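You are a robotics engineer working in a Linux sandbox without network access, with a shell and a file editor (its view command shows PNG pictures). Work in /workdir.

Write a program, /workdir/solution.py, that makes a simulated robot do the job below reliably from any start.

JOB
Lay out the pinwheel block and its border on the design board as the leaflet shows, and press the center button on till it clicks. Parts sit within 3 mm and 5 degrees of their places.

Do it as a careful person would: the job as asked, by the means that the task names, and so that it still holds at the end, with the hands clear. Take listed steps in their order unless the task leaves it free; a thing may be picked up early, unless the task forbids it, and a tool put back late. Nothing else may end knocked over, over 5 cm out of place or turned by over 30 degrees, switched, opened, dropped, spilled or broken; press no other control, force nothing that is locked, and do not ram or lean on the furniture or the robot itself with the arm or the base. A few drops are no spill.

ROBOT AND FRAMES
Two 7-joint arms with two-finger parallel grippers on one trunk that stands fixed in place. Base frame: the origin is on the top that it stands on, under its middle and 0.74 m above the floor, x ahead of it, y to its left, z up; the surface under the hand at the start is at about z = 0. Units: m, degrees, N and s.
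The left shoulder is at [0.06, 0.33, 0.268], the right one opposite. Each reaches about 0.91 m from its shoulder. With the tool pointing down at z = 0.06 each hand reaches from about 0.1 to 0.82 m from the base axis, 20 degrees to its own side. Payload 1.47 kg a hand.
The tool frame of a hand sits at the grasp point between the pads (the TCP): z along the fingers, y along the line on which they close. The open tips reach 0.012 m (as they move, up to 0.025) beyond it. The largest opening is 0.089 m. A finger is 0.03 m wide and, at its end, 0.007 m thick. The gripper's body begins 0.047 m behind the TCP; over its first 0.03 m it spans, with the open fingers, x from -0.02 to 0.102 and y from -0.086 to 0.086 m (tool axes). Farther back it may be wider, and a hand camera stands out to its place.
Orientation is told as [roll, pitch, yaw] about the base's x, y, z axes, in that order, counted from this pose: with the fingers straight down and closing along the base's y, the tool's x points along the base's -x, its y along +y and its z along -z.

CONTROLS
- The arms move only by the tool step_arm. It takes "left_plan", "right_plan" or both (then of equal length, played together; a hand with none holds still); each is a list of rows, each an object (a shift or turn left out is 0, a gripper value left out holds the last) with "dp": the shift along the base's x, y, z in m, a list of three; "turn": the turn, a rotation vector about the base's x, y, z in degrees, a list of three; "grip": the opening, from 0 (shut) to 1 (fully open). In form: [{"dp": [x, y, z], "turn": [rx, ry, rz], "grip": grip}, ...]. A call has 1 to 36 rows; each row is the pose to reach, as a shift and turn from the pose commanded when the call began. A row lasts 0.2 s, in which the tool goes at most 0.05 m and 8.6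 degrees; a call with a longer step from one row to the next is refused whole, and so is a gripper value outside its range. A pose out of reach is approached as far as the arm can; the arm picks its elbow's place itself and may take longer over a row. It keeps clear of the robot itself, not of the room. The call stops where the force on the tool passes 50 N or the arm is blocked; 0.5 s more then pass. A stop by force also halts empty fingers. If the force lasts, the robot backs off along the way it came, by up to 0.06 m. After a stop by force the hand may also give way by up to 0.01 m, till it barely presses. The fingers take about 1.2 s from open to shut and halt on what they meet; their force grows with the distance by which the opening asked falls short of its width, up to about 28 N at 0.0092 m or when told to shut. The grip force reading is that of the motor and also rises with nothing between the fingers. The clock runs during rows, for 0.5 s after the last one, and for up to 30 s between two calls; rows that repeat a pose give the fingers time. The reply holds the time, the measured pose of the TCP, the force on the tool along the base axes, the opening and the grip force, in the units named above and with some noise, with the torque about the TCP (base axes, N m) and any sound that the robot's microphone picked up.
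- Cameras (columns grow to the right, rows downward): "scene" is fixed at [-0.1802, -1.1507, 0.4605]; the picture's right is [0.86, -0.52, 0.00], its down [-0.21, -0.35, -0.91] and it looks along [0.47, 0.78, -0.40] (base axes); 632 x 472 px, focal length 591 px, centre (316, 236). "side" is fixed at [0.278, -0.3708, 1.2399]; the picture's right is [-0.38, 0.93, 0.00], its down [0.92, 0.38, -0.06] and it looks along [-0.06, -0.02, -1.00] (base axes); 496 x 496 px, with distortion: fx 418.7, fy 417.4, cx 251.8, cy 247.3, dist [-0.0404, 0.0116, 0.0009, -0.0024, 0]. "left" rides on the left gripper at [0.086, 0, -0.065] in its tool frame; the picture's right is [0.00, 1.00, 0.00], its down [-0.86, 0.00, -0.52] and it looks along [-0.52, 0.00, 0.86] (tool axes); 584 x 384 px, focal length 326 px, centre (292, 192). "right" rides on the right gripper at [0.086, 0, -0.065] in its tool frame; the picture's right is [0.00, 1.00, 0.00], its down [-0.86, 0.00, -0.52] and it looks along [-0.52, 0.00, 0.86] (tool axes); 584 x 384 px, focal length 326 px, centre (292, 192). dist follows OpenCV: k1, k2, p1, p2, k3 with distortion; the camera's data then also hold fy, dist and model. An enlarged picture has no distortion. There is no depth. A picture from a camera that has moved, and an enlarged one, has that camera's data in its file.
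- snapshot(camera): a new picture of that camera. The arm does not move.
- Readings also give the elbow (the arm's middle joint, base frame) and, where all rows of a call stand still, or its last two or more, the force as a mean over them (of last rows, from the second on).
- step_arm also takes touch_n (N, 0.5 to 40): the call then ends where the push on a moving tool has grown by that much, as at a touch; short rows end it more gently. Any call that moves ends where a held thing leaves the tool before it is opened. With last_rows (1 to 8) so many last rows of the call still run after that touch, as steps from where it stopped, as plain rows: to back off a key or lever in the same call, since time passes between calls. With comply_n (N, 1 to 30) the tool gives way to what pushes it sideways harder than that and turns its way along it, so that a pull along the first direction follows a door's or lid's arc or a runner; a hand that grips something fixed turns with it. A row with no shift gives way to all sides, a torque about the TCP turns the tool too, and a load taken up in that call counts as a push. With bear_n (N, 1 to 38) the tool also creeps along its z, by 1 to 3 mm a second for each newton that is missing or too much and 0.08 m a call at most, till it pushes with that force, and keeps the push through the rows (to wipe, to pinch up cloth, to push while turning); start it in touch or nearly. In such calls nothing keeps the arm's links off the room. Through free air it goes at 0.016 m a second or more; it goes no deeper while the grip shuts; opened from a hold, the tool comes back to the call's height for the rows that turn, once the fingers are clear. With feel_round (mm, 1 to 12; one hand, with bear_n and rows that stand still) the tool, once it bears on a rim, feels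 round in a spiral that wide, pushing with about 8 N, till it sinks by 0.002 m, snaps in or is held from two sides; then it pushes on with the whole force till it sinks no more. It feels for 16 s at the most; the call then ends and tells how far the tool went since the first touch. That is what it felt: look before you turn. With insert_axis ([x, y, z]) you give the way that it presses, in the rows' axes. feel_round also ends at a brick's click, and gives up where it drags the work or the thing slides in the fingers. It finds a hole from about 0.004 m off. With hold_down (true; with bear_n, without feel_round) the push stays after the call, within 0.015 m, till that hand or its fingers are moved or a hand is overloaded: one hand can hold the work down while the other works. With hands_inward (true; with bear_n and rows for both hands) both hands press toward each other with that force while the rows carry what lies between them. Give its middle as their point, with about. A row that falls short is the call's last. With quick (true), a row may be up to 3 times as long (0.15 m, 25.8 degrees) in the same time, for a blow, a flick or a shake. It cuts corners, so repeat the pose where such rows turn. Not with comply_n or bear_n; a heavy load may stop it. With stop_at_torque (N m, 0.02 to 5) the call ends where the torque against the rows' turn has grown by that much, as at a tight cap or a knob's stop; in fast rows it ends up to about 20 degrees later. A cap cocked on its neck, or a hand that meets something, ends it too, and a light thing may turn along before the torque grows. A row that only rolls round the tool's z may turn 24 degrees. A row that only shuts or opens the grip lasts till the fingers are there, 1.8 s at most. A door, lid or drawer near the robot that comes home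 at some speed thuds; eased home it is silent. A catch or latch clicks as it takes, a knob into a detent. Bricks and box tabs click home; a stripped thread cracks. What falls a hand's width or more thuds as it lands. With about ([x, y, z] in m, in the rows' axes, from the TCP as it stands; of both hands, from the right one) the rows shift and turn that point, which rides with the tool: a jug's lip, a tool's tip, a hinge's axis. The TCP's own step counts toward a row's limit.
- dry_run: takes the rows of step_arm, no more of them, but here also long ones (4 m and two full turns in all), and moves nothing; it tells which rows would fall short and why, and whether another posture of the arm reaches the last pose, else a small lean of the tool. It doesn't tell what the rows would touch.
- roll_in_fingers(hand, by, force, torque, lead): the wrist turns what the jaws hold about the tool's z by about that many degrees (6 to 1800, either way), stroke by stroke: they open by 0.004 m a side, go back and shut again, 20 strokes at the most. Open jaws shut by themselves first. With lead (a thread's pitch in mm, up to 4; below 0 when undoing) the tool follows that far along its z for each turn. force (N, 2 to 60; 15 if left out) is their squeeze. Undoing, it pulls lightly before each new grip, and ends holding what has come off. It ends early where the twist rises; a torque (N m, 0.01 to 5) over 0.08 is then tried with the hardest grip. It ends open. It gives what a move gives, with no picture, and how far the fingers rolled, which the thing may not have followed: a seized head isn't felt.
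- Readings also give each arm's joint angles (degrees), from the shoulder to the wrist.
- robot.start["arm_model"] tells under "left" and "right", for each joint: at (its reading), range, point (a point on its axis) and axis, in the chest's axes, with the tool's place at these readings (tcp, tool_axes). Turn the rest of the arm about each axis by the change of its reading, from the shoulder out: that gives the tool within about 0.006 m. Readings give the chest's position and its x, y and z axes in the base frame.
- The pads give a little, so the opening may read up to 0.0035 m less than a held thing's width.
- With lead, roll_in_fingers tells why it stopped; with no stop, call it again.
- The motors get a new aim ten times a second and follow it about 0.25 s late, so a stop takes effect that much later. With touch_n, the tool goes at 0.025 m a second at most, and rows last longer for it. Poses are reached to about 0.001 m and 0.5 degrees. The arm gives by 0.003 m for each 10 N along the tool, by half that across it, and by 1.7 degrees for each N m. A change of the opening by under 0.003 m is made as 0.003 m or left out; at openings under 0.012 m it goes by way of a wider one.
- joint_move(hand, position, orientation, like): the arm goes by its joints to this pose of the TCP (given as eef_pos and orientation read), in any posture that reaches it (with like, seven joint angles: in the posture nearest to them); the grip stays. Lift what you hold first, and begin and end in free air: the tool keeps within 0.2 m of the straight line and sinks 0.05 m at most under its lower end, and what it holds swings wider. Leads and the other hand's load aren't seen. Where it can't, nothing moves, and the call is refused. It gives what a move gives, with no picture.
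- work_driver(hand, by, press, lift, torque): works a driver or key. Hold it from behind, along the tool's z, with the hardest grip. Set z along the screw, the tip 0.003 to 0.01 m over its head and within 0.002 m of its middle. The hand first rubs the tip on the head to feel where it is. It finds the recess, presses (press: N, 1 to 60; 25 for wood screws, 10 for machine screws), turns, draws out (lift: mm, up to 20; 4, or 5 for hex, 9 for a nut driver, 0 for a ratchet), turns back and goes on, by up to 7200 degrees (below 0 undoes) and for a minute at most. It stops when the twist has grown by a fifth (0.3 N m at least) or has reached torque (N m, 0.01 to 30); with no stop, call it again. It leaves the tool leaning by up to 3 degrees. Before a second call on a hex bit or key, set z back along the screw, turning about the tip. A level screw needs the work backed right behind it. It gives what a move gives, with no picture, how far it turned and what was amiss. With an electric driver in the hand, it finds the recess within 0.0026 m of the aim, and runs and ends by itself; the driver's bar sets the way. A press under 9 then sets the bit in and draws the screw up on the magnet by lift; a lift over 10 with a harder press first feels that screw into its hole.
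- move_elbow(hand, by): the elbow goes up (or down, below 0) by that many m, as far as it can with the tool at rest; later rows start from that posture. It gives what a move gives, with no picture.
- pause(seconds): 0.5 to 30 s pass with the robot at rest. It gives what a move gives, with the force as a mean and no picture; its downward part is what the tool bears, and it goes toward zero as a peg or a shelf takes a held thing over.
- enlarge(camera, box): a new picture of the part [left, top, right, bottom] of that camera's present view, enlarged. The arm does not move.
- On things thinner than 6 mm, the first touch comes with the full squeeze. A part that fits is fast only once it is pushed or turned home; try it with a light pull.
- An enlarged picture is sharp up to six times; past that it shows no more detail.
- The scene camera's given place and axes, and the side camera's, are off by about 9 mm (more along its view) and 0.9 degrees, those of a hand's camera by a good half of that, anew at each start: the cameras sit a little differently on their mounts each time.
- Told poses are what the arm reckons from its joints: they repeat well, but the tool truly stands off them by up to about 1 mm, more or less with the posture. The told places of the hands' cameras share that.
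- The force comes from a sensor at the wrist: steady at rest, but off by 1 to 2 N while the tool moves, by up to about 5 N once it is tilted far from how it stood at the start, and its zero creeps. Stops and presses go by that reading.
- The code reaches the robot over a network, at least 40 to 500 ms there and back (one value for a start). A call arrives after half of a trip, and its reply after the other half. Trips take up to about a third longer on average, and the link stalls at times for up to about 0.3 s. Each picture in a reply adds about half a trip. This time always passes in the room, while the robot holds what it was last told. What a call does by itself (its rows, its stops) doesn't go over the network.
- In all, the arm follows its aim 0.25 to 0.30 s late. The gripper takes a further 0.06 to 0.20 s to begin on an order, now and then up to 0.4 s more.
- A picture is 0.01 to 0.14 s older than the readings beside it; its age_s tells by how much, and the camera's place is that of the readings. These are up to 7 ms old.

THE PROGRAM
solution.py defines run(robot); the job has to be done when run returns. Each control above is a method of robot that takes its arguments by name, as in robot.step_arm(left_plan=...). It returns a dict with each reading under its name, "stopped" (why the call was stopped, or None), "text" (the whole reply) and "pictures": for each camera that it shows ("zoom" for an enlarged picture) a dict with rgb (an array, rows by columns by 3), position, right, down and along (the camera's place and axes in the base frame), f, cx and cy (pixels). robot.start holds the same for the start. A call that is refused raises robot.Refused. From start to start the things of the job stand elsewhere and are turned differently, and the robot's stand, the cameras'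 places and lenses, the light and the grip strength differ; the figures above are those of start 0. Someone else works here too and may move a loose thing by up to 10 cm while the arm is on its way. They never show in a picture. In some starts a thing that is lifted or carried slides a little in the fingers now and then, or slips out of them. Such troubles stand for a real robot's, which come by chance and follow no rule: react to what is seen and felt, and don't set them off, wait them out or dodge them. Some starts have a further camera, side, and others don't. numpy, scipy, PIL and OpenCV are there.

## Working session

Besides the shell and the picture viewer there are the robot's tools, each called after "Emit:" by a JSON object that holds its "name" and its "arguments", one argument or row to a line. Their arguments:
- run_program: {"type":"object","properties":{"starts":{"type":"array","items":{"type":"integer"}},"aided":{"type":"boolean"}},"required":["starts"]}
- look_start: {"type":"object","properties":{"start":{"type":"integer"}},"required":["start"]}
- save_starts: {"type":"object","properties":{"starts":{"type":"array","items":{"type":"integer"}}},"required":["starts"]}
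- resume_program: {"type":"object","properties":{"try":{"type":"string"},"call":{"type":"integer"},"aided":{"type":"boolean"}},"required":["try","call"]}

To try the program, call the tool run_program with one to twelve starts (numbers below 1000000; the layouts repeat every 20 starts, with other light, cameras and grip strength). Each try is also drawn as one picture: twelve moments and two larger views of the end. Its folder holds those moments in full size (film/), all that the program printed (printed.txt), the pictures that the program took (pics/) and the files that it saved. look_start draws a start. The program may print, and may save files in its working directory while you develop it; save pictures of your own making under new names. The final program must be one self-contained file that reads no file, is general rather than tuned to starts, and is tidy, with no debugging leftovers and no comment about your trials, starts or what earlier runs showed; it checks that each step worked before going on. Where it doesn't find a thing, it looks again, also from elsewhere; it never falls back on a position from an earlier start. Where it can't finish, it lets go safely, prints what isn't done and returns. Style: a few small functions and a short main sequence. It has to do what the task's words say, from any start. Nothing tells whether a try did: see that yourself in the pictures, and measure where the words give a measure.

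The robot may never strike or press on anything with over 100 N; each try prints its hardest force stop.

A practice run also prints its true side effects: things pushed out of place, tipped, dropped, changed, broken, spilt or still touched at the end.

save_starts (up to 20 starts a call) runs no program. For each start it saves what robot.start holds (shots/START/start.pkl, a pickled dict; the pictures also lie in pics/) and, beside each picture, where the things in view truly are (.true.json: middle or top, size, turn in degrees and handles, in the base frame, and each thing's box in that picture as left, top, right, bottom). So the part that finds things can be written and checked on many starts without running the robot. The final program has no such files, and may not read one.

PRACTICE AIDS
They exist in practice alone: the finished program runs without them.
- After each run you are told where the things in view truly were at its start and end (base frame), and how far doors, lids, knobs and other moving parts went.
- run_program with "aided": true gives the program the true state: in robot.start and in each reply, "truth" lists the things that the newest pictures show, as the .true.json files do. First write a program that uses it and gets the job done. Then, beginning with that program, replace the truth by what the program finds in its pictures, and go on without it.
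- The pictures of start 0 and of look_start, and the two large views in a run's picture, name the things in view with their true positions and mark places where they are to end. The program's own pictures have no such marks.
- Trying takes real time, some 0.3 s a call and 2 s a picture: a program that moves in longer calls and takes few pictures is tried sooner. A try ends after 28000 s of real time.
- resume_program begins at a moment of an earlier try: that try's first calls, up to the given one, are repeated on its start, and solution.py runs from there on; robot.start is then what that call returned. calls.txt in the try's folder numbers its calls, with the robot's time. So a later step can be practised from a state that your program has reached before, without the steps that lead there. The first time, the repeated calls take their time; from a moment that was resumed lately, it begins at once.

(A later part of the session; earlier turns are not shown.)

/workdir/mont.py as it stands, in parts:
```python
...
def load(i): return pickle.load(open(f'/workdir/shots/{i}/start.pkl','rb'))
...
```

View /tmp/a.png

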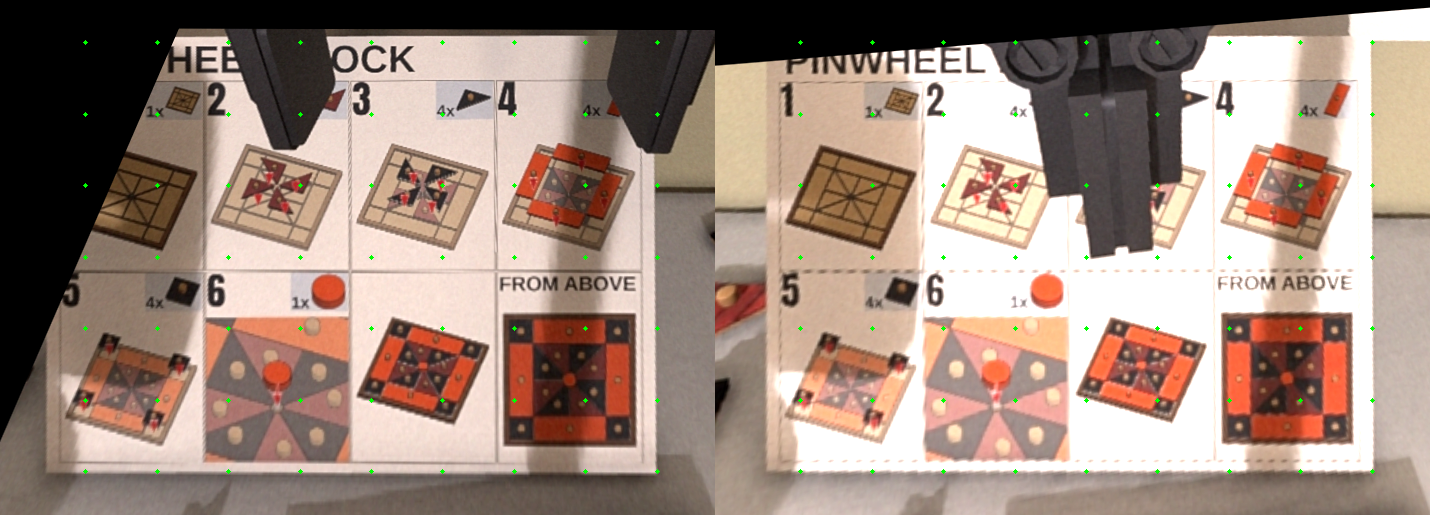

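```bash
cd /workdir && ls -la . dev runs && cat dev/ex_head.py && cat dev/survey_ex.py | tail -80
```

```text
.:
total 36
drwxr-xr-x  7 agent agent 4096 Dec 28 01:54 .
drwxr-xr-x 22 root  root  4096 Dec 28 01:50 ..
drwxr-xr-x  2 agent agent 4096 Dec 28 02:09 dev
-rw-r--r--  1 agent agent  759 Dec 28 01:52 mont.py
drwxr-xr-x  2 agent agent 4096 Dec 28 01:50 pics
drwxr-xr-x 13 agent agent 4096 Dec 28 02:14 runs
drwxr-xr-x 22 agent agent 4096 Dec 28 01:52 shots
-rw-r--r--  1 agent agent 3313 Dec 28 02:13 solution.py
drwxr-xr-x  3 agent agent 4096 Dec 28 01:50 start0

dev:
total 36
drwxr-xr-x 2 agent agent 4096 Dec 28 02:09 .
drwxr-xr-x 7 agent agent 4096 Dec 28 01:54 ..
-rw-r--r-- 1 agent agent 1595 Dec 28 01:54 ex_head.py
-rw-r--r-- 1 agent agent 5175 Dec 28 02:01 geo.py
-rw-r--r-- 1 agent agent 3577 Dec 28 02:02 geo2.py
-rw-r--r-- 1 agent agent  631 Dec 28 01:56 sheet.py
-rw-r--r-- 1 agent agent 3279 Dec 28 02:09 survey_ex.py
-rw-r--r-- 1 agent agent 1097 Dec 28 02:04 truth.py

runs:
total 52
drwxr-xr-x 13 agent agent 4096 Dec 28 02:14 .
drwxr-xr-x  7 agent agent 4096 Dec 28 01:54 ..
drwxr-xr-x  4 agent agent 4096 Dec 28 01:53 002_start13
drwxr-xr-x  4 agent agent 4096 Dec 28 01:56 003_start13
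drwxr-xr-x  4 agent agent 4096 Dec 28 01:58 004_start13
drwxr-xr-x  4 agent agent 4096 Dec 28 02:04 005_start13
drwxr-xr-x  4 agent agent 4096 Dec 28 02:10 006_start1
drwxr-xr-x  4 agent agent 4096 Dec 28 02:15 007_start14
drwxr-xr-x  4 agent agent 4096 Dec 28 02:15 007_start17
drwxr-xr-x  4 agent agent 4096 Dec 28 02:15 007_start18
drwxr-xr-x  4 agent agent 4096 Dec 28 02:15 007_start2
drwxr-xr-x  4 agent agent 4096 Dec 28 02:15 007_start6
drwxr-xr-x  4 agent agent 4096 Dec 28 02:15 007_start9
import numpy as np, pickle
from scipy.spatial.transform import Rotation as Rot
class A:
    def __init__(s,robot): s.r=robot; s.last=robot.start; s.n=0; s.log=[]
    def pose(s,h): return np.array(s.last[h+'_eef_pos']),Rot.from_euler('xyz',s.last[h+'_orientation'],degrees=True)
    def go(s,h,p,rpy=(0,0,0),grip=None,step=0.04,extra=1,**kw):
        p0,R0=s.pose(h); d=np.array(p)-p0
        R=rpy if isinstance(rpy,Rot) else Rot.from_euler('xyz',rpy,degrees=True)
        rv=(R*R0.inv()).as_rotvec(degrees=True)
        n=max(1,int(np.ceil(max(np.linalg.norm(d)/step,np.linalg.norm(rv)/8))))
        rows=[{"dp":list(map(float,d*min(1,(i+1)/n))),"turn":list(map(float,rv*min(1,(i+1)/n)))} for i in range(n+extra)]
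        if grip is not None:
            for r in rows: r['grip']=grip
        s.last=s.r.step_arm(**{h+"_plan":rows},**kw); L=s.last
        print('go',h,np.round(p,4),'->',L[h+'_eef_pos'],L[h+'_orientation'],'F',L[h+'_force'],'w',L[h+'_gripper_width'],L[h+'_grasp_force'],'t',L['time_s'],L['stopped'])
        return L
    def grip(s,h,g):
        s.last=L=s.r.step_arm(**{h+"_plan":[{'grip':g}]})
        print('grip',g,L[h+'_eef_pos'],'F',L[h+'_force'],'w',L[h+'_gripper_width'],L[h+'_grasp_force'],'t',L['time_s'],L['stopped'])
    def shot(s,h,box=None,tag=''):
        r=s.r.snapshot(camera=h) if box is None else s.r.enlarge(camera=h,box=box)
        p=dict(r['pictures'][h if box is None else 'zoom']); p['hand']=h; p['pos'],R=s.pose(h); p['rpy']=s.last[h+'_orientation']; p['tag']=tag; p['keys']=list(r)
        s.log.append(p); pickle.dump(s.log,open('log.pkl','wb'))
import numpy as np, pickle
from scipy.spatial.transform import Rotation as Rot
class A:
    def __init__(s,robot): s.r=robot; s.last=robot.start; s.n=0; s.log=[]
    def pose(s,h): return np.array(s.last[h+'_eef_pos']),Rot.from_euler('xyz',s.last[h+'_orientation'],degrees=True)
    def go(s,h,p,rpy=(0,0,0),grip=None,step=0.04,extra=1,**kw):
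        p0,R0=s.pose(h); d=np.array(p)-p0
        R=rpy if isinstance(rpy,Rot) else Rot.from_euler('xyz',rpy,degrees=True)
        rv=(R*R0.inv()).as_rotvec(degrees=True)
        n=max(1,int(np.ceil(max(np.linalg.norm(d)/step,np.linalg.norm(rv)/8))))
        rows=[{"dp":list(map(float,d*min(1,(i+1)/n))),"turn":list(map(float,rv*min(1,(i+1)/n)))} for i in range(n+extra)]
        if grip is not None:
            for r in rows: r['grip']=grip
        s.last=s.r.step_arm(**{h+"_plan":rows},**kw); L=s.last
        print('go',h,np.round(p,4),'->',L[h+'_eef_pos'],L[h+'_orientation'],'F',L[h+'_force'],'w',L[h+'_gripper_width'],L[h+'_grasp_force'],'t',L['time_s'],L['stopped'])
        return L
    def grip(s,h,g):
        s.last=L=s.r.step_arm(**{h+"_plan":[{'grip':g}]})
        print('grip',g,L[h+'_eef_pos'],'F',L[h+'_force'],'w',L[h+'_gripper_width'],L[h+'_grasp_force'],'t',L['time_s'],L['stopped'])
    def shot(s,h,box=None,tag=''):
        r=s.r.snapshot(camera=h) if box is None else s.r.enlarge(camera=h,box=box)
        p=dict(r['pictures'][h if box is None else 'zoom']); p['hand']=h; p['pos'],R=s.pose(h); p['rpy']=s.last[h+'_orientation']; p['tag']=tag; p['keys']=list(r)
        s.log.append(p); pickle.dump(s.log,open('log.pkl','wb'))
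SH={'left':np.array([.06,.33]),'right':np.array([.06,-.33])}
def polar(h,x,y,z,yaw):
    d=np.array([x,y])-SH[h]; ph=np.degrees(np.arctan2(d[1],d[0])); return np.array([np.hypot(*d),ph,z,(yaw-ph)%360])
def pgo(a,h,*qs,grip=None):
    p0,R0=a.pose(h); q0=polar(h,*p0,a.last[h+'_orientation'][2]); rows=[]
    j=a.last[h+'_joint angles'][6]; est=180-j if h=='right' else 180+j
    q0[3]+=360*round((est-q0[3])/360)
    for q in qs:
        q=polar(h,*q); d=q-q0
        n=int(max(1,np.ceil(max(np.linalg.norm([d[0],np.radians(d[1])*max(q[0],q0[0]),d[2]])/0.04,abs(d[1]+d[3])/8))))
        for i in range(1,n+1):
            r,ph,z,de=q0+d*i/n; rows.append((np.r_[SH[h]+r*np.array([np.cos(np.radians(ph)),np.sin(np.radians(ph))]),z],Rot.from_euler('z',ph+de,degrees=True)))
        q0=q
    rows.append(rows[-1])
    for k in range(0,len(rows),20):
        pl=[{'dp':(p-p0).tolist(),'turn':(R*R0.inv()).as_rotvec(degrees=True).tolist(),'grip':grip} for p,R in rows[k:k+20]]
        a.last=L=a.r.step_arm(**{h+'_plan':pl}); p0,R0=rows[k:k+20][-1]
    print(h,qs[-1],L[h+'_eef_pos'],L[h+'_orientation'],L[h+'_joint angles'],L['time_s'],L['stopped'])
def run(robot):
    a=A(robot)
    for h in SH:
        p,_=a.pose(h); a.go(h,[p[0],p[1],0.38],grip=0.3)
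    for h,s in (('right',-1),('left',1)):
        views=[(0.36,0.55,180),(0.38,0.42,90),(0.38,0.08,90),(0.34,0.12,180)]
        if h=='right':
            p,_=a.pose('left'); pgo(a,'left',(0.25,0.55,0.38,100),grip=0.3)
        for x,y,yaw in views:
            pgo(a,h,(x,s*y,0.38,s*yaw),grip=0.0); a.shot(h)
        if h=='right': pgo(a,h,(0.10,-0.62,0.42,100),grip=0.3)
    pgo(a,'left',(0.36,0.0,0.38,10),grip=0.0); a.shot('left')
```

```bash
cd /workdir && cat dev/geo.py dev/geo2.py dev/truth.py dev/sheet.py mont.py
```

```text
import pickle,cv2,numpy as np
from scipy.spatial.transform import Rotation as Rot
from scipy.optimize import least_squares
from scipy.ndimage import map_coordinates,gaussian_filter1d
def cam(p,c):
    R=np.array([p['right'],p['down'],p['along']]).T; u,_,v=np.linalg.svd(R); R=u@v
    return p['position']+R@c[:3],R@Rot.from_rotvec(c[3:]).as_matrix()
def proj(p,C,R,X):
    d=(X-C)@R; return np.stack([p['cx']+p['f']*d[:,0]/d[:,2],p['cy']+p['f']*d[:,1]/d[:,2]],1)
def rz(a): return np.array([[np.cos(a),-np.sin(a),0],[np.sin(a),np.cos(a),0],[0,0,1]])
def edge(A,B,off,n,m=0.12):
    A,B=np.array(A,float),np.array(B,float); t=(B-A)/np.linalg.norm(B-A); N=np.array([t[1],-t[0]])
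    s=np.linspace(m,1-m,n)[:,None]; P=A+s*(B-A)+off*N
    return P,np.tile(N,(n,1))
def sil(P,N,zt,zb,r,rb,pose,C):
    R=rz(pose[2]); P=np.c_[P,np.zeros(len(P))]@R.T+[pose[0],pose[1],pose[3] if len(pose)>3 else 0]; N=np.c_[N,np.zeros(len(P))]@R.T
    d=((C-P)*N).sum(1); near=d>0
    z=np.where(near,zb+rb,zt-r); rr=np.where(near,rb,r); h=C[2]-z-P[:,2]; L=np.hypot(d,h)
    X=P+N*(rr*(h/L-1))[:,None]; X[:,2]+=z-rr*d/L
    return X,N,near
def board(g):
    a,b,hw,c,zf,zr,zt=g[:7]; out=[]
    for k in range(4):
        R=rz(k*np.pi/2)[:2,:2]
        for poly in ([(0,0),(a,a),(a,0)],[(0,0),(0,a),(a,a)],[(a,-a),(a,a),(b,a),(b,-a)],[(a,a),(a,b),(b,b),(b,a)]):
            for i in range(len(poly)):
                A,B=poly[i],poly[(i+1)%len(poly)]
                outer=(A[0]==b and B[0]==b) or (A[1]==b and B[1]==b)
                P,N=edge(A,B,hw,10,0.2); out.append(np.c_[P@R.T,N@R.T,np.tile([zr,zf,0.0004,0,1 if outer else 0],(10,1))])
        P,N=edge((c,-c),(c,c),0,40,0.03); out.append(np.c_[P@R.T,N@R.T,np.tile([zt,g[7],0.0008,0,2],(40,1))])
    return np.vstack(out)
def measure(p,sig,uv,nn,L):
    s=np.arange(-L-2,L+2.01,0.5); tt=np.c_[-nn[:,1],nn[:,0]]
    prof=0
    for o in (-2,0,2):
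        q=uv[:,None]+s[None,:,None]*nn[:,None]+o*tt[:,None]-0.5
        prof=prof+map_coordinates(sig,[q[...,1],q[...,0]],order=1,mode='nearest')/3
    g=gaussian_filter1d(prof,1.6,axis=1,order=1)*2; w=g*np.exp(-(s/L)**2*0.7)
    i=np.clip(w[:,3:-3].argmax(1)+3,1,len(s)-2); r=np.arange(len(i)); y0,y1,y2=g[r,i-1],g[r,i],g[r,i+1]
    d=s[i]+0.5*np.clip((y0-y2)/(2*(y0-2*y1+y2)-1e-9),-1,1)
    return d,y1/np.maximum(prof[r,i],5)
def finger_free(p,uv):
    u=(uv[:,0]-p['cx'])/p['f']*326.4; v=(uv[:,1]-p['cy'])/p['f']*326.4+192
    return ~((v>262)&(abs(u)>105)&(abs(u)<170+(v-262)*0.8))&(uv>6).all(1)&(uv<[578,378]).all(1)
def gn(res,x,sc,nprior):
    r=res(x); J=np.stack([(res(x+1e-6*e)-r)/1e-6 for e in np.eye(len(x))],1); d=0*x
    for _ in range(15):
        w=1/(1+((r+J@d)/sc)**2); w[len(w)-nprior:]=1; d=-np.linalg.solve(J.T@(J*w[:,None])+1e-3*np.eye(len(x)),J.T@(w*r))
    return x+d
if __name__=='__main__':
    A=pickle.load(open('runs/003_start13/log.pkl','rb')); B=pickle.load(open('runs/004_start13/log.pkl','rb'))
    pics=[(0,A[i]) for i in range(0,14)]+[(1,B[i]) for i in (13,14,15,16,17)]
    n=len(pics)
    x=np.r_[0.0765,0.1275,0.0012,0.139,0.008,0.012,0.016,0, 0.3,0.02,np.radians(3),np.zeros(12),np.zeros(3*n)]
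    def pred(x,j):
        h,p=pics[j]; C,R=cam(p,x[11+6*h:17+6*h]); C=C+x[23+3*j:26+3*j]; g=x[:8].copy(); g[7]=0; M=board(g)
        X,N,near=sil(M[:,:2],M[:,2:4],M[:,4],M[:,5],M[:,6],M[:,7],x[8:11],C)
        uv=proj(p,C,R,X); T=proj(p,C,R,X+1e-3*np.cross([0,0,1],N))-uv; nn=np.c_[-T[:,1],T[:,0]]; nn/=np.linalg.norm(nn,axis=1)[:,None]
        o=proj(p,C,R,X+1e-3*N)-uv; sc=(o*nn).sum(1); nn*=np.sign(sc)[:,None]
        return uv,nn,abs(sc),(M[:,8]!=1)|near,M[:,8]
    for it,Lmm in enumerate([10,8,5,3,3,2,1.5,1.2,1,1]):
        D=[]
        for j,(h,p) in enumerate(pics):
            uv,nn,sc,ok,ty=pred(x,j); ok&=finger_free(p,uv)
            if it<4 and p['f']>400: ok&=False
            if ok.sum()==0: D.append(None); continue
            im=p['rgb'].astype(np.float32); L=max(2.5,Lmm*np.median(sc[ok]))
            d,st=measure(p,im[...,1],uv,nn,L); d2,st2=measure(p,im[...,2],uv,nn,L); d=np.where(ty==2,d2,d); st=np.where(ty==2,st2,st)
            ok&=st>0.05; D.append((ok,(uv+d[:,None]*nn)[ok],nn[ok],sc[ok]))
        x0=x.copy()
        def res(y,parts=False):
            r=[(((pred(y,j)[0][d[0]]-d[1])*d[2]).sum(1)/d[3]) for j,d in enumerate(D) if d is not None]
            if parts: return r
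            return np.r_[np.concatenate(r),(y[:8]-x0[:8])*(1e5 if it<4 else 100),y[23:]*2e3]
        x=gn(res,x,max(0.2,Lmm/4),8+3*n)
        print(it,np.round(x[:10]*1e3,2),np.degrees(x[10]).round(2),np.median(abs(res(x))).round(3),flush=True)
    print(np.round(x[11:23]*1e3,2)); print(np.round(x[23:]*1e3,2).reshape(-1,3).T); print([np.median(abs(r)).round(2) for r in res(x,True)])
    np.save('/tmp/x.npy',x)
    ims=[]
    for j in (8,10,11,7):
        p=pics[j][1]; im=cv2.resize(np.clip(p['rgb']*1.6,0,255).astype(np.uint8),None,fx=1.5,fy=1.5,interpolation=cv2.INTER_CUBIC); uv,nn,sc,ok,ty=pred(x,j)
        for q in uv[ok&finger_free(p,uv)]: cv2.circle(im,(int(q[0]*1.5*16-8),int(q[1]*1.5*16-8)),16,(0,255,255),-1,cv2.LINE_AA,4)
        ims.append(im)
    cv2.imwrite('/tmp/a.png',np.vstack([np.hstack(ims[:2]),np.hstack(ims[2:])])[...,::-1])
import sys; sys.path.insert(0,'dev')
from geo import *
A=pickle.load(open('runs/003_start13/log.pkl','rb')); B=pickle.load(open('runs/004_start13/log.pkl','rb'))
X=np.load('/tmp/x.npy'); cal=X[17:23]
def circ(cx,cy,r,n=40):
    t=np.arange(n)*2*np.pi/n; N=np.c_[np.cos(t),np.sin(t)]; return N*r+[cx,cy],N
def rows(P,N,zt,zb,r,rb,ty): return np.c_[P,N,np.tile([zt,zb,r,rb,ty],(len(P),1))]
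def poly(pl,off,*a): return [rows(*edge(pl[i],pl[(i+1)%len(pl)],off,20,0.15),*a) for i in range(len(pl))]
def square(g):
    h=0.0255; pl=[(h,-h),(h,h),(-h,h),(-h,-h)]
    return np.vstack(poly(pl,-g[0],g[1],g[2],0.001,0.001,0)+poly(pl,-g[3],0,0,0.0,0.0005,1)+[rows(*circ(0,0,g[4]),g[5],g[1],0.0015,0,2)])
def tri(g):
    pl=[(0,0),(.076,.076),(0,.076)]
    return np.vstack(poly(pl,-g[0],g[1],g[2],0.001,0.001,0)+poly(pl,-g[3],0,0,0.0,0.0005,1)+[rows(*circ(g[6],g[7],g[4]),g[5],g[1],0.0015,0,2)])
def button(g): return rows(*circ(0,0,g[0],80),g[1],0,0.0015,0.0,3)
def post(g): return np.vstack([rows(*circ(0,0,g[0],30),g[1],g[1],0.0,0.0,4)])
def fit(model,g,pose,pics,name,fix=()):
    ng=len(g); n=len(pics); x=np.r_[g,pose,np.zeros(3*n)]
    def pred(x,j):
        p=pics[j]; C,R=cam(p,cal); C=C+x[ng+3+3*j:ng+6+3*j]; M=model(x[:ng])
        X,N,near=sil(M[:,:2],M[:,2:4],M[:,4],M[:,5],M[:,6],M[:,7],x[ng:ng+3],C)
        uv=proj(p,C,R,X); T=proj(p,C,R,X+1e-3*np.cross([0,0,1],N))-uv; nn=np.c_[-T[:,1],T[:,0]]; nn/=np.linalg.norm(nn,axis=1)[:,None]
        o=proj(p,C,R,X+1e-3*N)-uv; sc=(o*nn).sum(1); nn*=np.sign(sc)[:,None]
        return uv,nn,abs(sc),(M[:,8]!=1)|(((C-X)*N).sum(1)>0.7*C[2]),M[:,8]
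    for it,Lmm in enumerate([6,5,3,3,2,1.5,1.2,1,1,0.7]):
        D=[]
        for j,p in enumerate(pics):
            uv,nn,sc,ok,ty=pred(x,j); im=p['rgb'].astype(np.float32); L=max(2.5,Lmm*np.median(sc[ok])); d=0*sc; st=0*sc
            for t,sig in enumerate([np.minimum(im[...,0],80),255+im[...,2]-im[...,0],255-im[...,0],255+im[...,2]-im[...,0]]):
                a,b=measure(p,sig,uv,nn,L); d[ty==t]=a[ty==t]; st[ty==t]=b[ty==t]
            ok&=st>0.01
            if it<3: ok&=(ty==0)|(ty==3)
            D.append((ok,(uv+d[:,None]*nn)[ok],nn[ok],sc[ok]))
        x0=x.copy()
        def res(y): return np.r_[np.concatenate([(((pred(y,j)[0][d[0]]-d[1])*d[2]).sum(1)/d[3]) for j,d in enumerate(D)]),(y[:ng]-x0[:ng])*(1e5 if it<3 else 100),y[ng+3:]*3e3]
        x=gn(res,x,max(0.15,Lmm/5),ng+3*n)
    print(name,np.round(x[:ng+2]*1e3,2),np.degrees(x[ng+2]).round(2),np.median(abs(res(x))).round(3))
    for j,p in enumerate(pics):
        im=np.clip(p['rgb']*1.6,0,255).astype(np.uint8); uv,nn,sc,ok,ty=pred(x,j)
        for q in uv[ok]: cv2.circle(im,(int(q[0]*16-8),int(q[1]*16-8)),16,(0,255,255),-1,cv2.LINE_AA,4)
        ims.append(im)
    return x
ims=[]
fit(square,[0.0005,0.008,0.004,0.0025,0.0075,0.023],[0.507,-0.26,np.radians(165)],[B[3],B[4],B[8]],'square')
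x=fit(tri,[0.0005,0.008,0.004,0.0025,0.0075,0.023,0.0235,0.0525],[0.263,-0.16,np.radians(-88)],[B[1],B[2]],'tri')
def hit(p,u,v,z):
    C,R=cam(p,cal); d=R@[(u-p['cx'])/p['f'],(v-p['cy'])/p['f'],1]; return C+d*(z-C[2])/d[2]
P=hit(B[6],294,275,0.012); fit(button,[0.014,0.014],[P[0],P[1],0],[B[6],B[9]],'button')
from sheet import sheet
sheet(ims,4,'/tmp/a.png',0.8)
# triangle tip
for u,v in ((480,53),(501,66),(181,343),(467,340)): print(((hit(B[1],u,v,0.006)-[x[8],x[9],0])@rz(x[10]))[:2]*1e3)
# post
p=B[10]; C,R=cam(p,cal)
for z in np.arange(0.010,0.029,0.001): print(round(z,3),proj(p,C,R,np.array([[X[8],X[9],z]])).round(0)[0],end='; ')
print('px/mm',p['f']/((np.array([X[8],X[9],0.022])-C)@R[:,2])/1e3)
import json,glob,numpy as np
def truth(i):
    th={}
    for f in glob.glob(f'/workdir/shots/{i}/pics/*.true.json'):
        for t in json.load(open(f))['things']: th[(t['name'],tuple(t['centre']))]=t
    return list(th.values())
if __name__=='__main__':
  S={'L':np.array([.06,.33]),'R':np.array([.06,-.33])}
  for i in range(20):
    T=truth(i); b=[t for t in T if 'board' in t['name']][0]; c=np.array(b['centre'][:2]); a=np.radians(b['yaw']+90)
    R=np.array([[np.cos(a),-np.sin(a)],[np.sin(a),np.cos(a)]])
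    P=[c+R@[u*.1015,v*.1015] for u in(-1,0,1) for v in(-1,0,1)]
    rr=lambda P,h: np.linalg.norm(np.array(P)-S[h],axis=-1)
    Q=[t['centre'][:2] for t in T if t is not b]
    bad=lambda P:[(np.round(p,2).tolist(),round(float(rr(p,'L')),3),round(float(rr(p,'R')),3)) for p in P if not(.22<rr(p,'L')<.71 or .22<rr(p,'R')<.71)]
    print(i,'pockets L %.2f-%.2f R %.2f-%.2f'%(rr(P,'L').min(),rr(P,'L').max(),rr(P,'R').min(),rr(P,'R').max()),'x %.2f-%.2f y %.2f-%.2f'%(min(q[0] for q in Q),max(q[0] for q in Q),min(q[1] for q in Q),max(q[1] for q in Q)),'badpock',bad(P),'badpart',bad(Q))
import sys,pickle,cv2,numpy as np
def sheet(ims,cols,out,sc=1,gain=1):
    ims=[cv2.resize(np.clip(i*float(gain),0,255).astype(np.uint8),(int(584*sc),int(384*sc)),interpolation=cv2.INTER_CUBIC if sc>1 else cv2.INTER_AREA) for i in ims]
    while len(ims)%cols: ims.append(ims[0]*0)
    cv2.imwrite(out,np.vstack([np.hstack(ims[i:i+cols]) for i in range(0,len(ims),cols)])[...,::-1])
if __name__=='__main__':
    L=pickle.load(open(sys.argv[1],'rb')); idx=eval(sys.argv[2])
    sheet([L[i]['rgb'] for i in idx],int(sys.argv[3]),'/tmp/a.png',float(sys.argv[4]) if len(sys.argv)>4 else 1,float(sys.argv[5]) if len(sys.argv)>5 else 1)
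import sys,pickle,numpy as np,cv2
def load(i): return pickle.load(open(f'/workdir/shots/{i}/start.pkl','rb'))
if __name__=='__main__':
  for g in range(5):
    rows=[]
    for i in range(4*g,4*g+4):
        s=load(i); ims=[]
        for c in ['scene','side','left','right']:
            if c in s['pictures']:
                im=s['pictures'][c]['rgb']; h=330; im=cv2.resize(im,(int(im.shape[1]*h/im.shape[0]),h),interpolation=cv2.INTER_AREA)
            else: im=np.zeros((330,330,3),np.uint8)
            ims.append(im)
        r=np.hstack(ims); o=np.zeros((330,1850,3),np.uint8); o[:,:min(1850,r.shape[1])]=r[:,:1850]
        cv2.putText(o,str(i),(5,25),0,1,(255,255,0),2)
        rows.append(o)
    cv2.imwrite(f'/tmp/m{g}.png',np.vstack(rows)[...,::-1])
```

View /workdir/start0/pics/000_side.png

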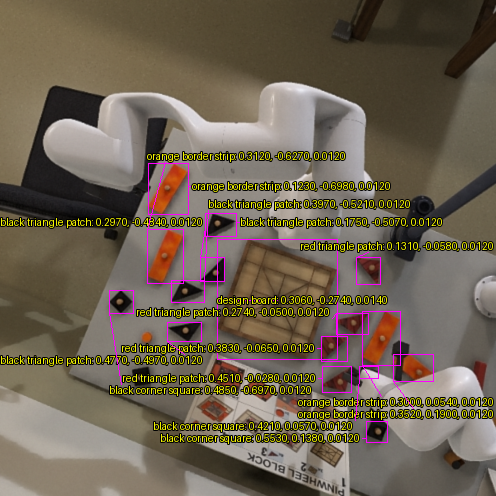

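```bash
cd /workdir && python3 dev/sheet.py runs/007_start6/log.pkl "range(9)" 3 1 1.2 && python3 dev/truth.py && python3 -c "
import pickle,numpy as np
s=pickle.load(open('shots/0/start.pkl','rb')); print(s.keys()); print(s['arm_model']); print(s['text'][:1500])"
```

```text
0 pockets L 0.53-0.78 R 0.15-0.38 x 0.12-0.55 y -0.70-0.19 badpock [([0.21, -0.38], 0.726, 0.158)] badpart [([0.18, -0.51], 0.845, 0.211)]
1 pockets L 0.27-0.55 R 0.29-0.57 x 0.17-0.59 y -0.41-0.50 badpock [] badpart []
2 pockets L 0.29-0.58 R 0.29-0.58 x 0.11-0.64 y -0.41-0.52 badpock [] badpart [([0.11, 0.44], 0.116, 0.767)]
3 pockets L 0.35-0.63 R 0.24-0.52 x 0.06-0.54 y -0.51-0.42 badpock [] badpart [([0.16, -0.5], 0.832, 0.193)]
4 pockets L 0.31-0.60 R 0.32-0.60 x 0.17-0.47 y -0.39-0.50 badpock [] badpart [([0.26, -0.39], 0.746, 0.205)]
5 pockets L 0.54-0.79 R 0.17-0.40 x 0.11-0.65 y -0.71-0.19 badpock [([0.24, -0.39], 0.738, 0.186)] badpart [([0.11, -0.51], 0.843, 0.189)]
6 pockets L 0.58-0.85 R 0.14-0.36 x 0.01-0.60 y -0.74-0.19 badpock [([0.19, -0.44], 0.778, 0.171)] badpart [([0.01, -0.47], 0.798, 0.145)]
7 pockets L 0.28-0.55 R 0.23-0.52 x 0.06-0.58 y -0.46-0.48 badpock [] badpart [([0.26, 0.39], 0.211, 0.748), ([0.25, -0.38], 0.737, 0.198)]
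8 pockets L 0.19-0.47 R 0.30-0.58 x 0.15-0.55 y -0.35-0.56 badpock [] badpart [([0.19, 0.41], 0.15, 0.75)]
9 pockets L 0.52-0.80 R 0.15-0.40 x 0.12-0.56 y -0.69-0.21 badpock [] badpart [([0.12, -0.53], 0.865, 0.211)]
10 pockets L 0.30-0.59 R 0.31-0.60 x 0.11-0.47 y -0.41-0.52 badpock [] badpart []
11 pockets L 0.45-0.71 R 0.16-0.42 x 0.14-0.57 y -0.62-0.28 badpock [] badpart [([0.15, -0.45], 0.784, 0.151)]
12 pockets L 0.26-0.55 R 0.31-0.60 x 0.18-0.57 y -0.41-0.56 badpock [] badpart [([0.18, 0.5], 0.209, 0.841)]
13 pockets L 0.25-0.53 R 0.28-0.57 x 0.14-0.63 y -0.42-0.53 badpock [] badpart [([0.22, 0.46], 0.201, 0.803), ([0.25, -0.42], 0.769, 0.206)]
14 pockets L 0.28-0.57 R 0.30-0.59 x 0.22-0.65 y -0.41-0.51 badpock [] badpart [([0.25, -0.41], 0.764, 0.204)]
15 pockets L 0.28-0.56 R 0.28-0.56 x 0.23-0.57 y -0.41-0.50 badpock [] badpart []
16 pockets L 0.37-0.65 R 0.23-0.51 x 0.17-0.58 y -0.50-0.43 badpock [] badpart [([0.2, 0.43], 0.172, 0.769), ([0.18, -0.43], 0.767, 0.153)]
17 pockets L 0.30-0.57 R 0.21-0.50 x 0.07-0.61 y -0.46-0.42 badpock [] badpart [([0.21, 0.42], 0.174, 0.768), ([0.27, -0.37], 0.733, 0.214)]
18 pockets L 0.31-0.60 R 0.32-0.60 x 0.10-0.66 y -0.41-0.53 badpock [] badpart [([0.23, -0.41], 0.756, 0.183)]
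19 pockets L 0.22-0.51 R 0.33-0.62 x 0.10-0.59 y -0.36-0.53 badpock [] badpart [([0.17, 0.42], 0.14, 0.753), ([0.22, -0.36], 0.713, 0.167)]
dict_keys(['stopped', 'text', 'time_s', 'left_eef_pos', 'left_orientation', 'left_force', 'left_ft_torque', 'left_gripper_width', 'left_grasp_force', 'left_joint angles', 'left_elbow', 'right_eef_pos', 'right_orientation', 'right_force', 'right_ft_torque', 'right_gripper_width', 'right_grasp_force', 'right_joint angles', 'right_elbow', 'chest position', 'chest axes', 'pictures', 'arm_model'])
{'left': {'at': [43.59, 2.88, 4.67, 98.31, -0.23, 78.82, -131.68], 'range': [[-175.0, 175.0], [-116.0, 118.0], [-175.0, 175.0], [-3.0, 181.0], [-175.0, 175.0], [-95.0, 178.0], [-175.0, 175.0]], 'point': [[0.06, 0.33, 0.0], [0.06, 0.33, 0.0], [0.0707, 0.3199, 0.2927], [0.1056, 0.2807, 0.29], [0.3393, 0.0189, 0.2997], [0.3393, 0.0189, 0.2997], [0.3899, -0.0379, 0.2027]], 'axis': [[0.0, 0.0, -1.0], [0.6894, 0.7243, 0.0], [-0.0364, 0.0346, -0.9987], [0.746, 0.6659, -0.0041], [-0.6527, 0.7324, 0.1939], [0.7466, 0.6653, -0.0002], [0.0001, 0.0002, 1.0]], 'slides': [False, False, False, False, False, False, False], 'tcp': [0.3899, -0.0379, 0.0529], 'tool_axes': [[-1.0, -0.0005, 0.0001], [-0.0005, 1.0, -0.0002], [-0.0001, -0.0002, -1.0]]}, 'right': {'at': [-71.91, -15.03, 0.21, 113.0, 0.03, 82.08, 108.35], 'range': [[-175.0, 175.0], [-116.0, 118.0], [-175.0, 175.0], [-3.0, 181.0], [-175.0, 175.0], [-95.0, 178.0], [-175.0, 175.0]], 'point': [[0.06, -0.33, 0.0], [0.06, -0.33, 0.0], [0.0364, -0.2578, 0.283], [0.0523, -0.3059, 0.2966], [0.1622, -0.6382, 0.3259], [0.1622, -0.6382, 0.3259], [0.186, -0.7102, 0.2288]], 'axis': [[0.0, 0.0, 1.0], [0.9506, 0.3105, 0.0], [-0.0805, 0.2465, 0.9658], [0.9495, 0.3139, -0.0009], [0.3107, -0.9403, -0.1387], [0.9495, 0.3138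, -0.0005], [-0.0007, 0.0007, -1.0]], 'slides': [False, False, False, False, False, False, False], 'tcp': [0.1859, -0.7101, 0.079], 'tool_axes': [[-1.0, 0.001, 0.0007], [0.001, 1.0, 0.0007], [-0.0007, 0.0007, -1.0]]}}
time_s: 0.0
left_eef_pos: [0.3899, -0.0378, 0.3208]
left_orientation: [0.0, 0.0, 0.0]
left_force: [0.0, 0.0, 0.0]
left_ft_torque: [0.0, 0.0, 0.0]
left_gripper_width: 0.0888
left_grasp_force: 0.1
left_joint angles: [43.6, 2.9, 4.7, 98.3, -0.2, 78.8, -131.7]
left_elbow: [0.1058, 0.2811, 0.5581]
right_eef_pos: [0.1859, -0.7101, 0.3471]
right_orientation: [0.0, 0.0, -0.1]
right_force: [0.0, 0.0, 0.0]
right_ft_torque: [0.0, 0.0, 0.0]
right_gripper_width: 0.0888
right_grasp_force: 0.2
right_joint angles: [-71.9, -15.0, 0.2, 113.0, 0.0, 82.1, 108.3]
right_elbow: [0.052, -0.306, 0.5649]
chest position: [0.0001, -0.0001, 0.2679]
chest axes: [[1.0, 0.0, 0.0], [0.0, 1.0, 0.0], [0.0, 0.0, 1.0]]
```

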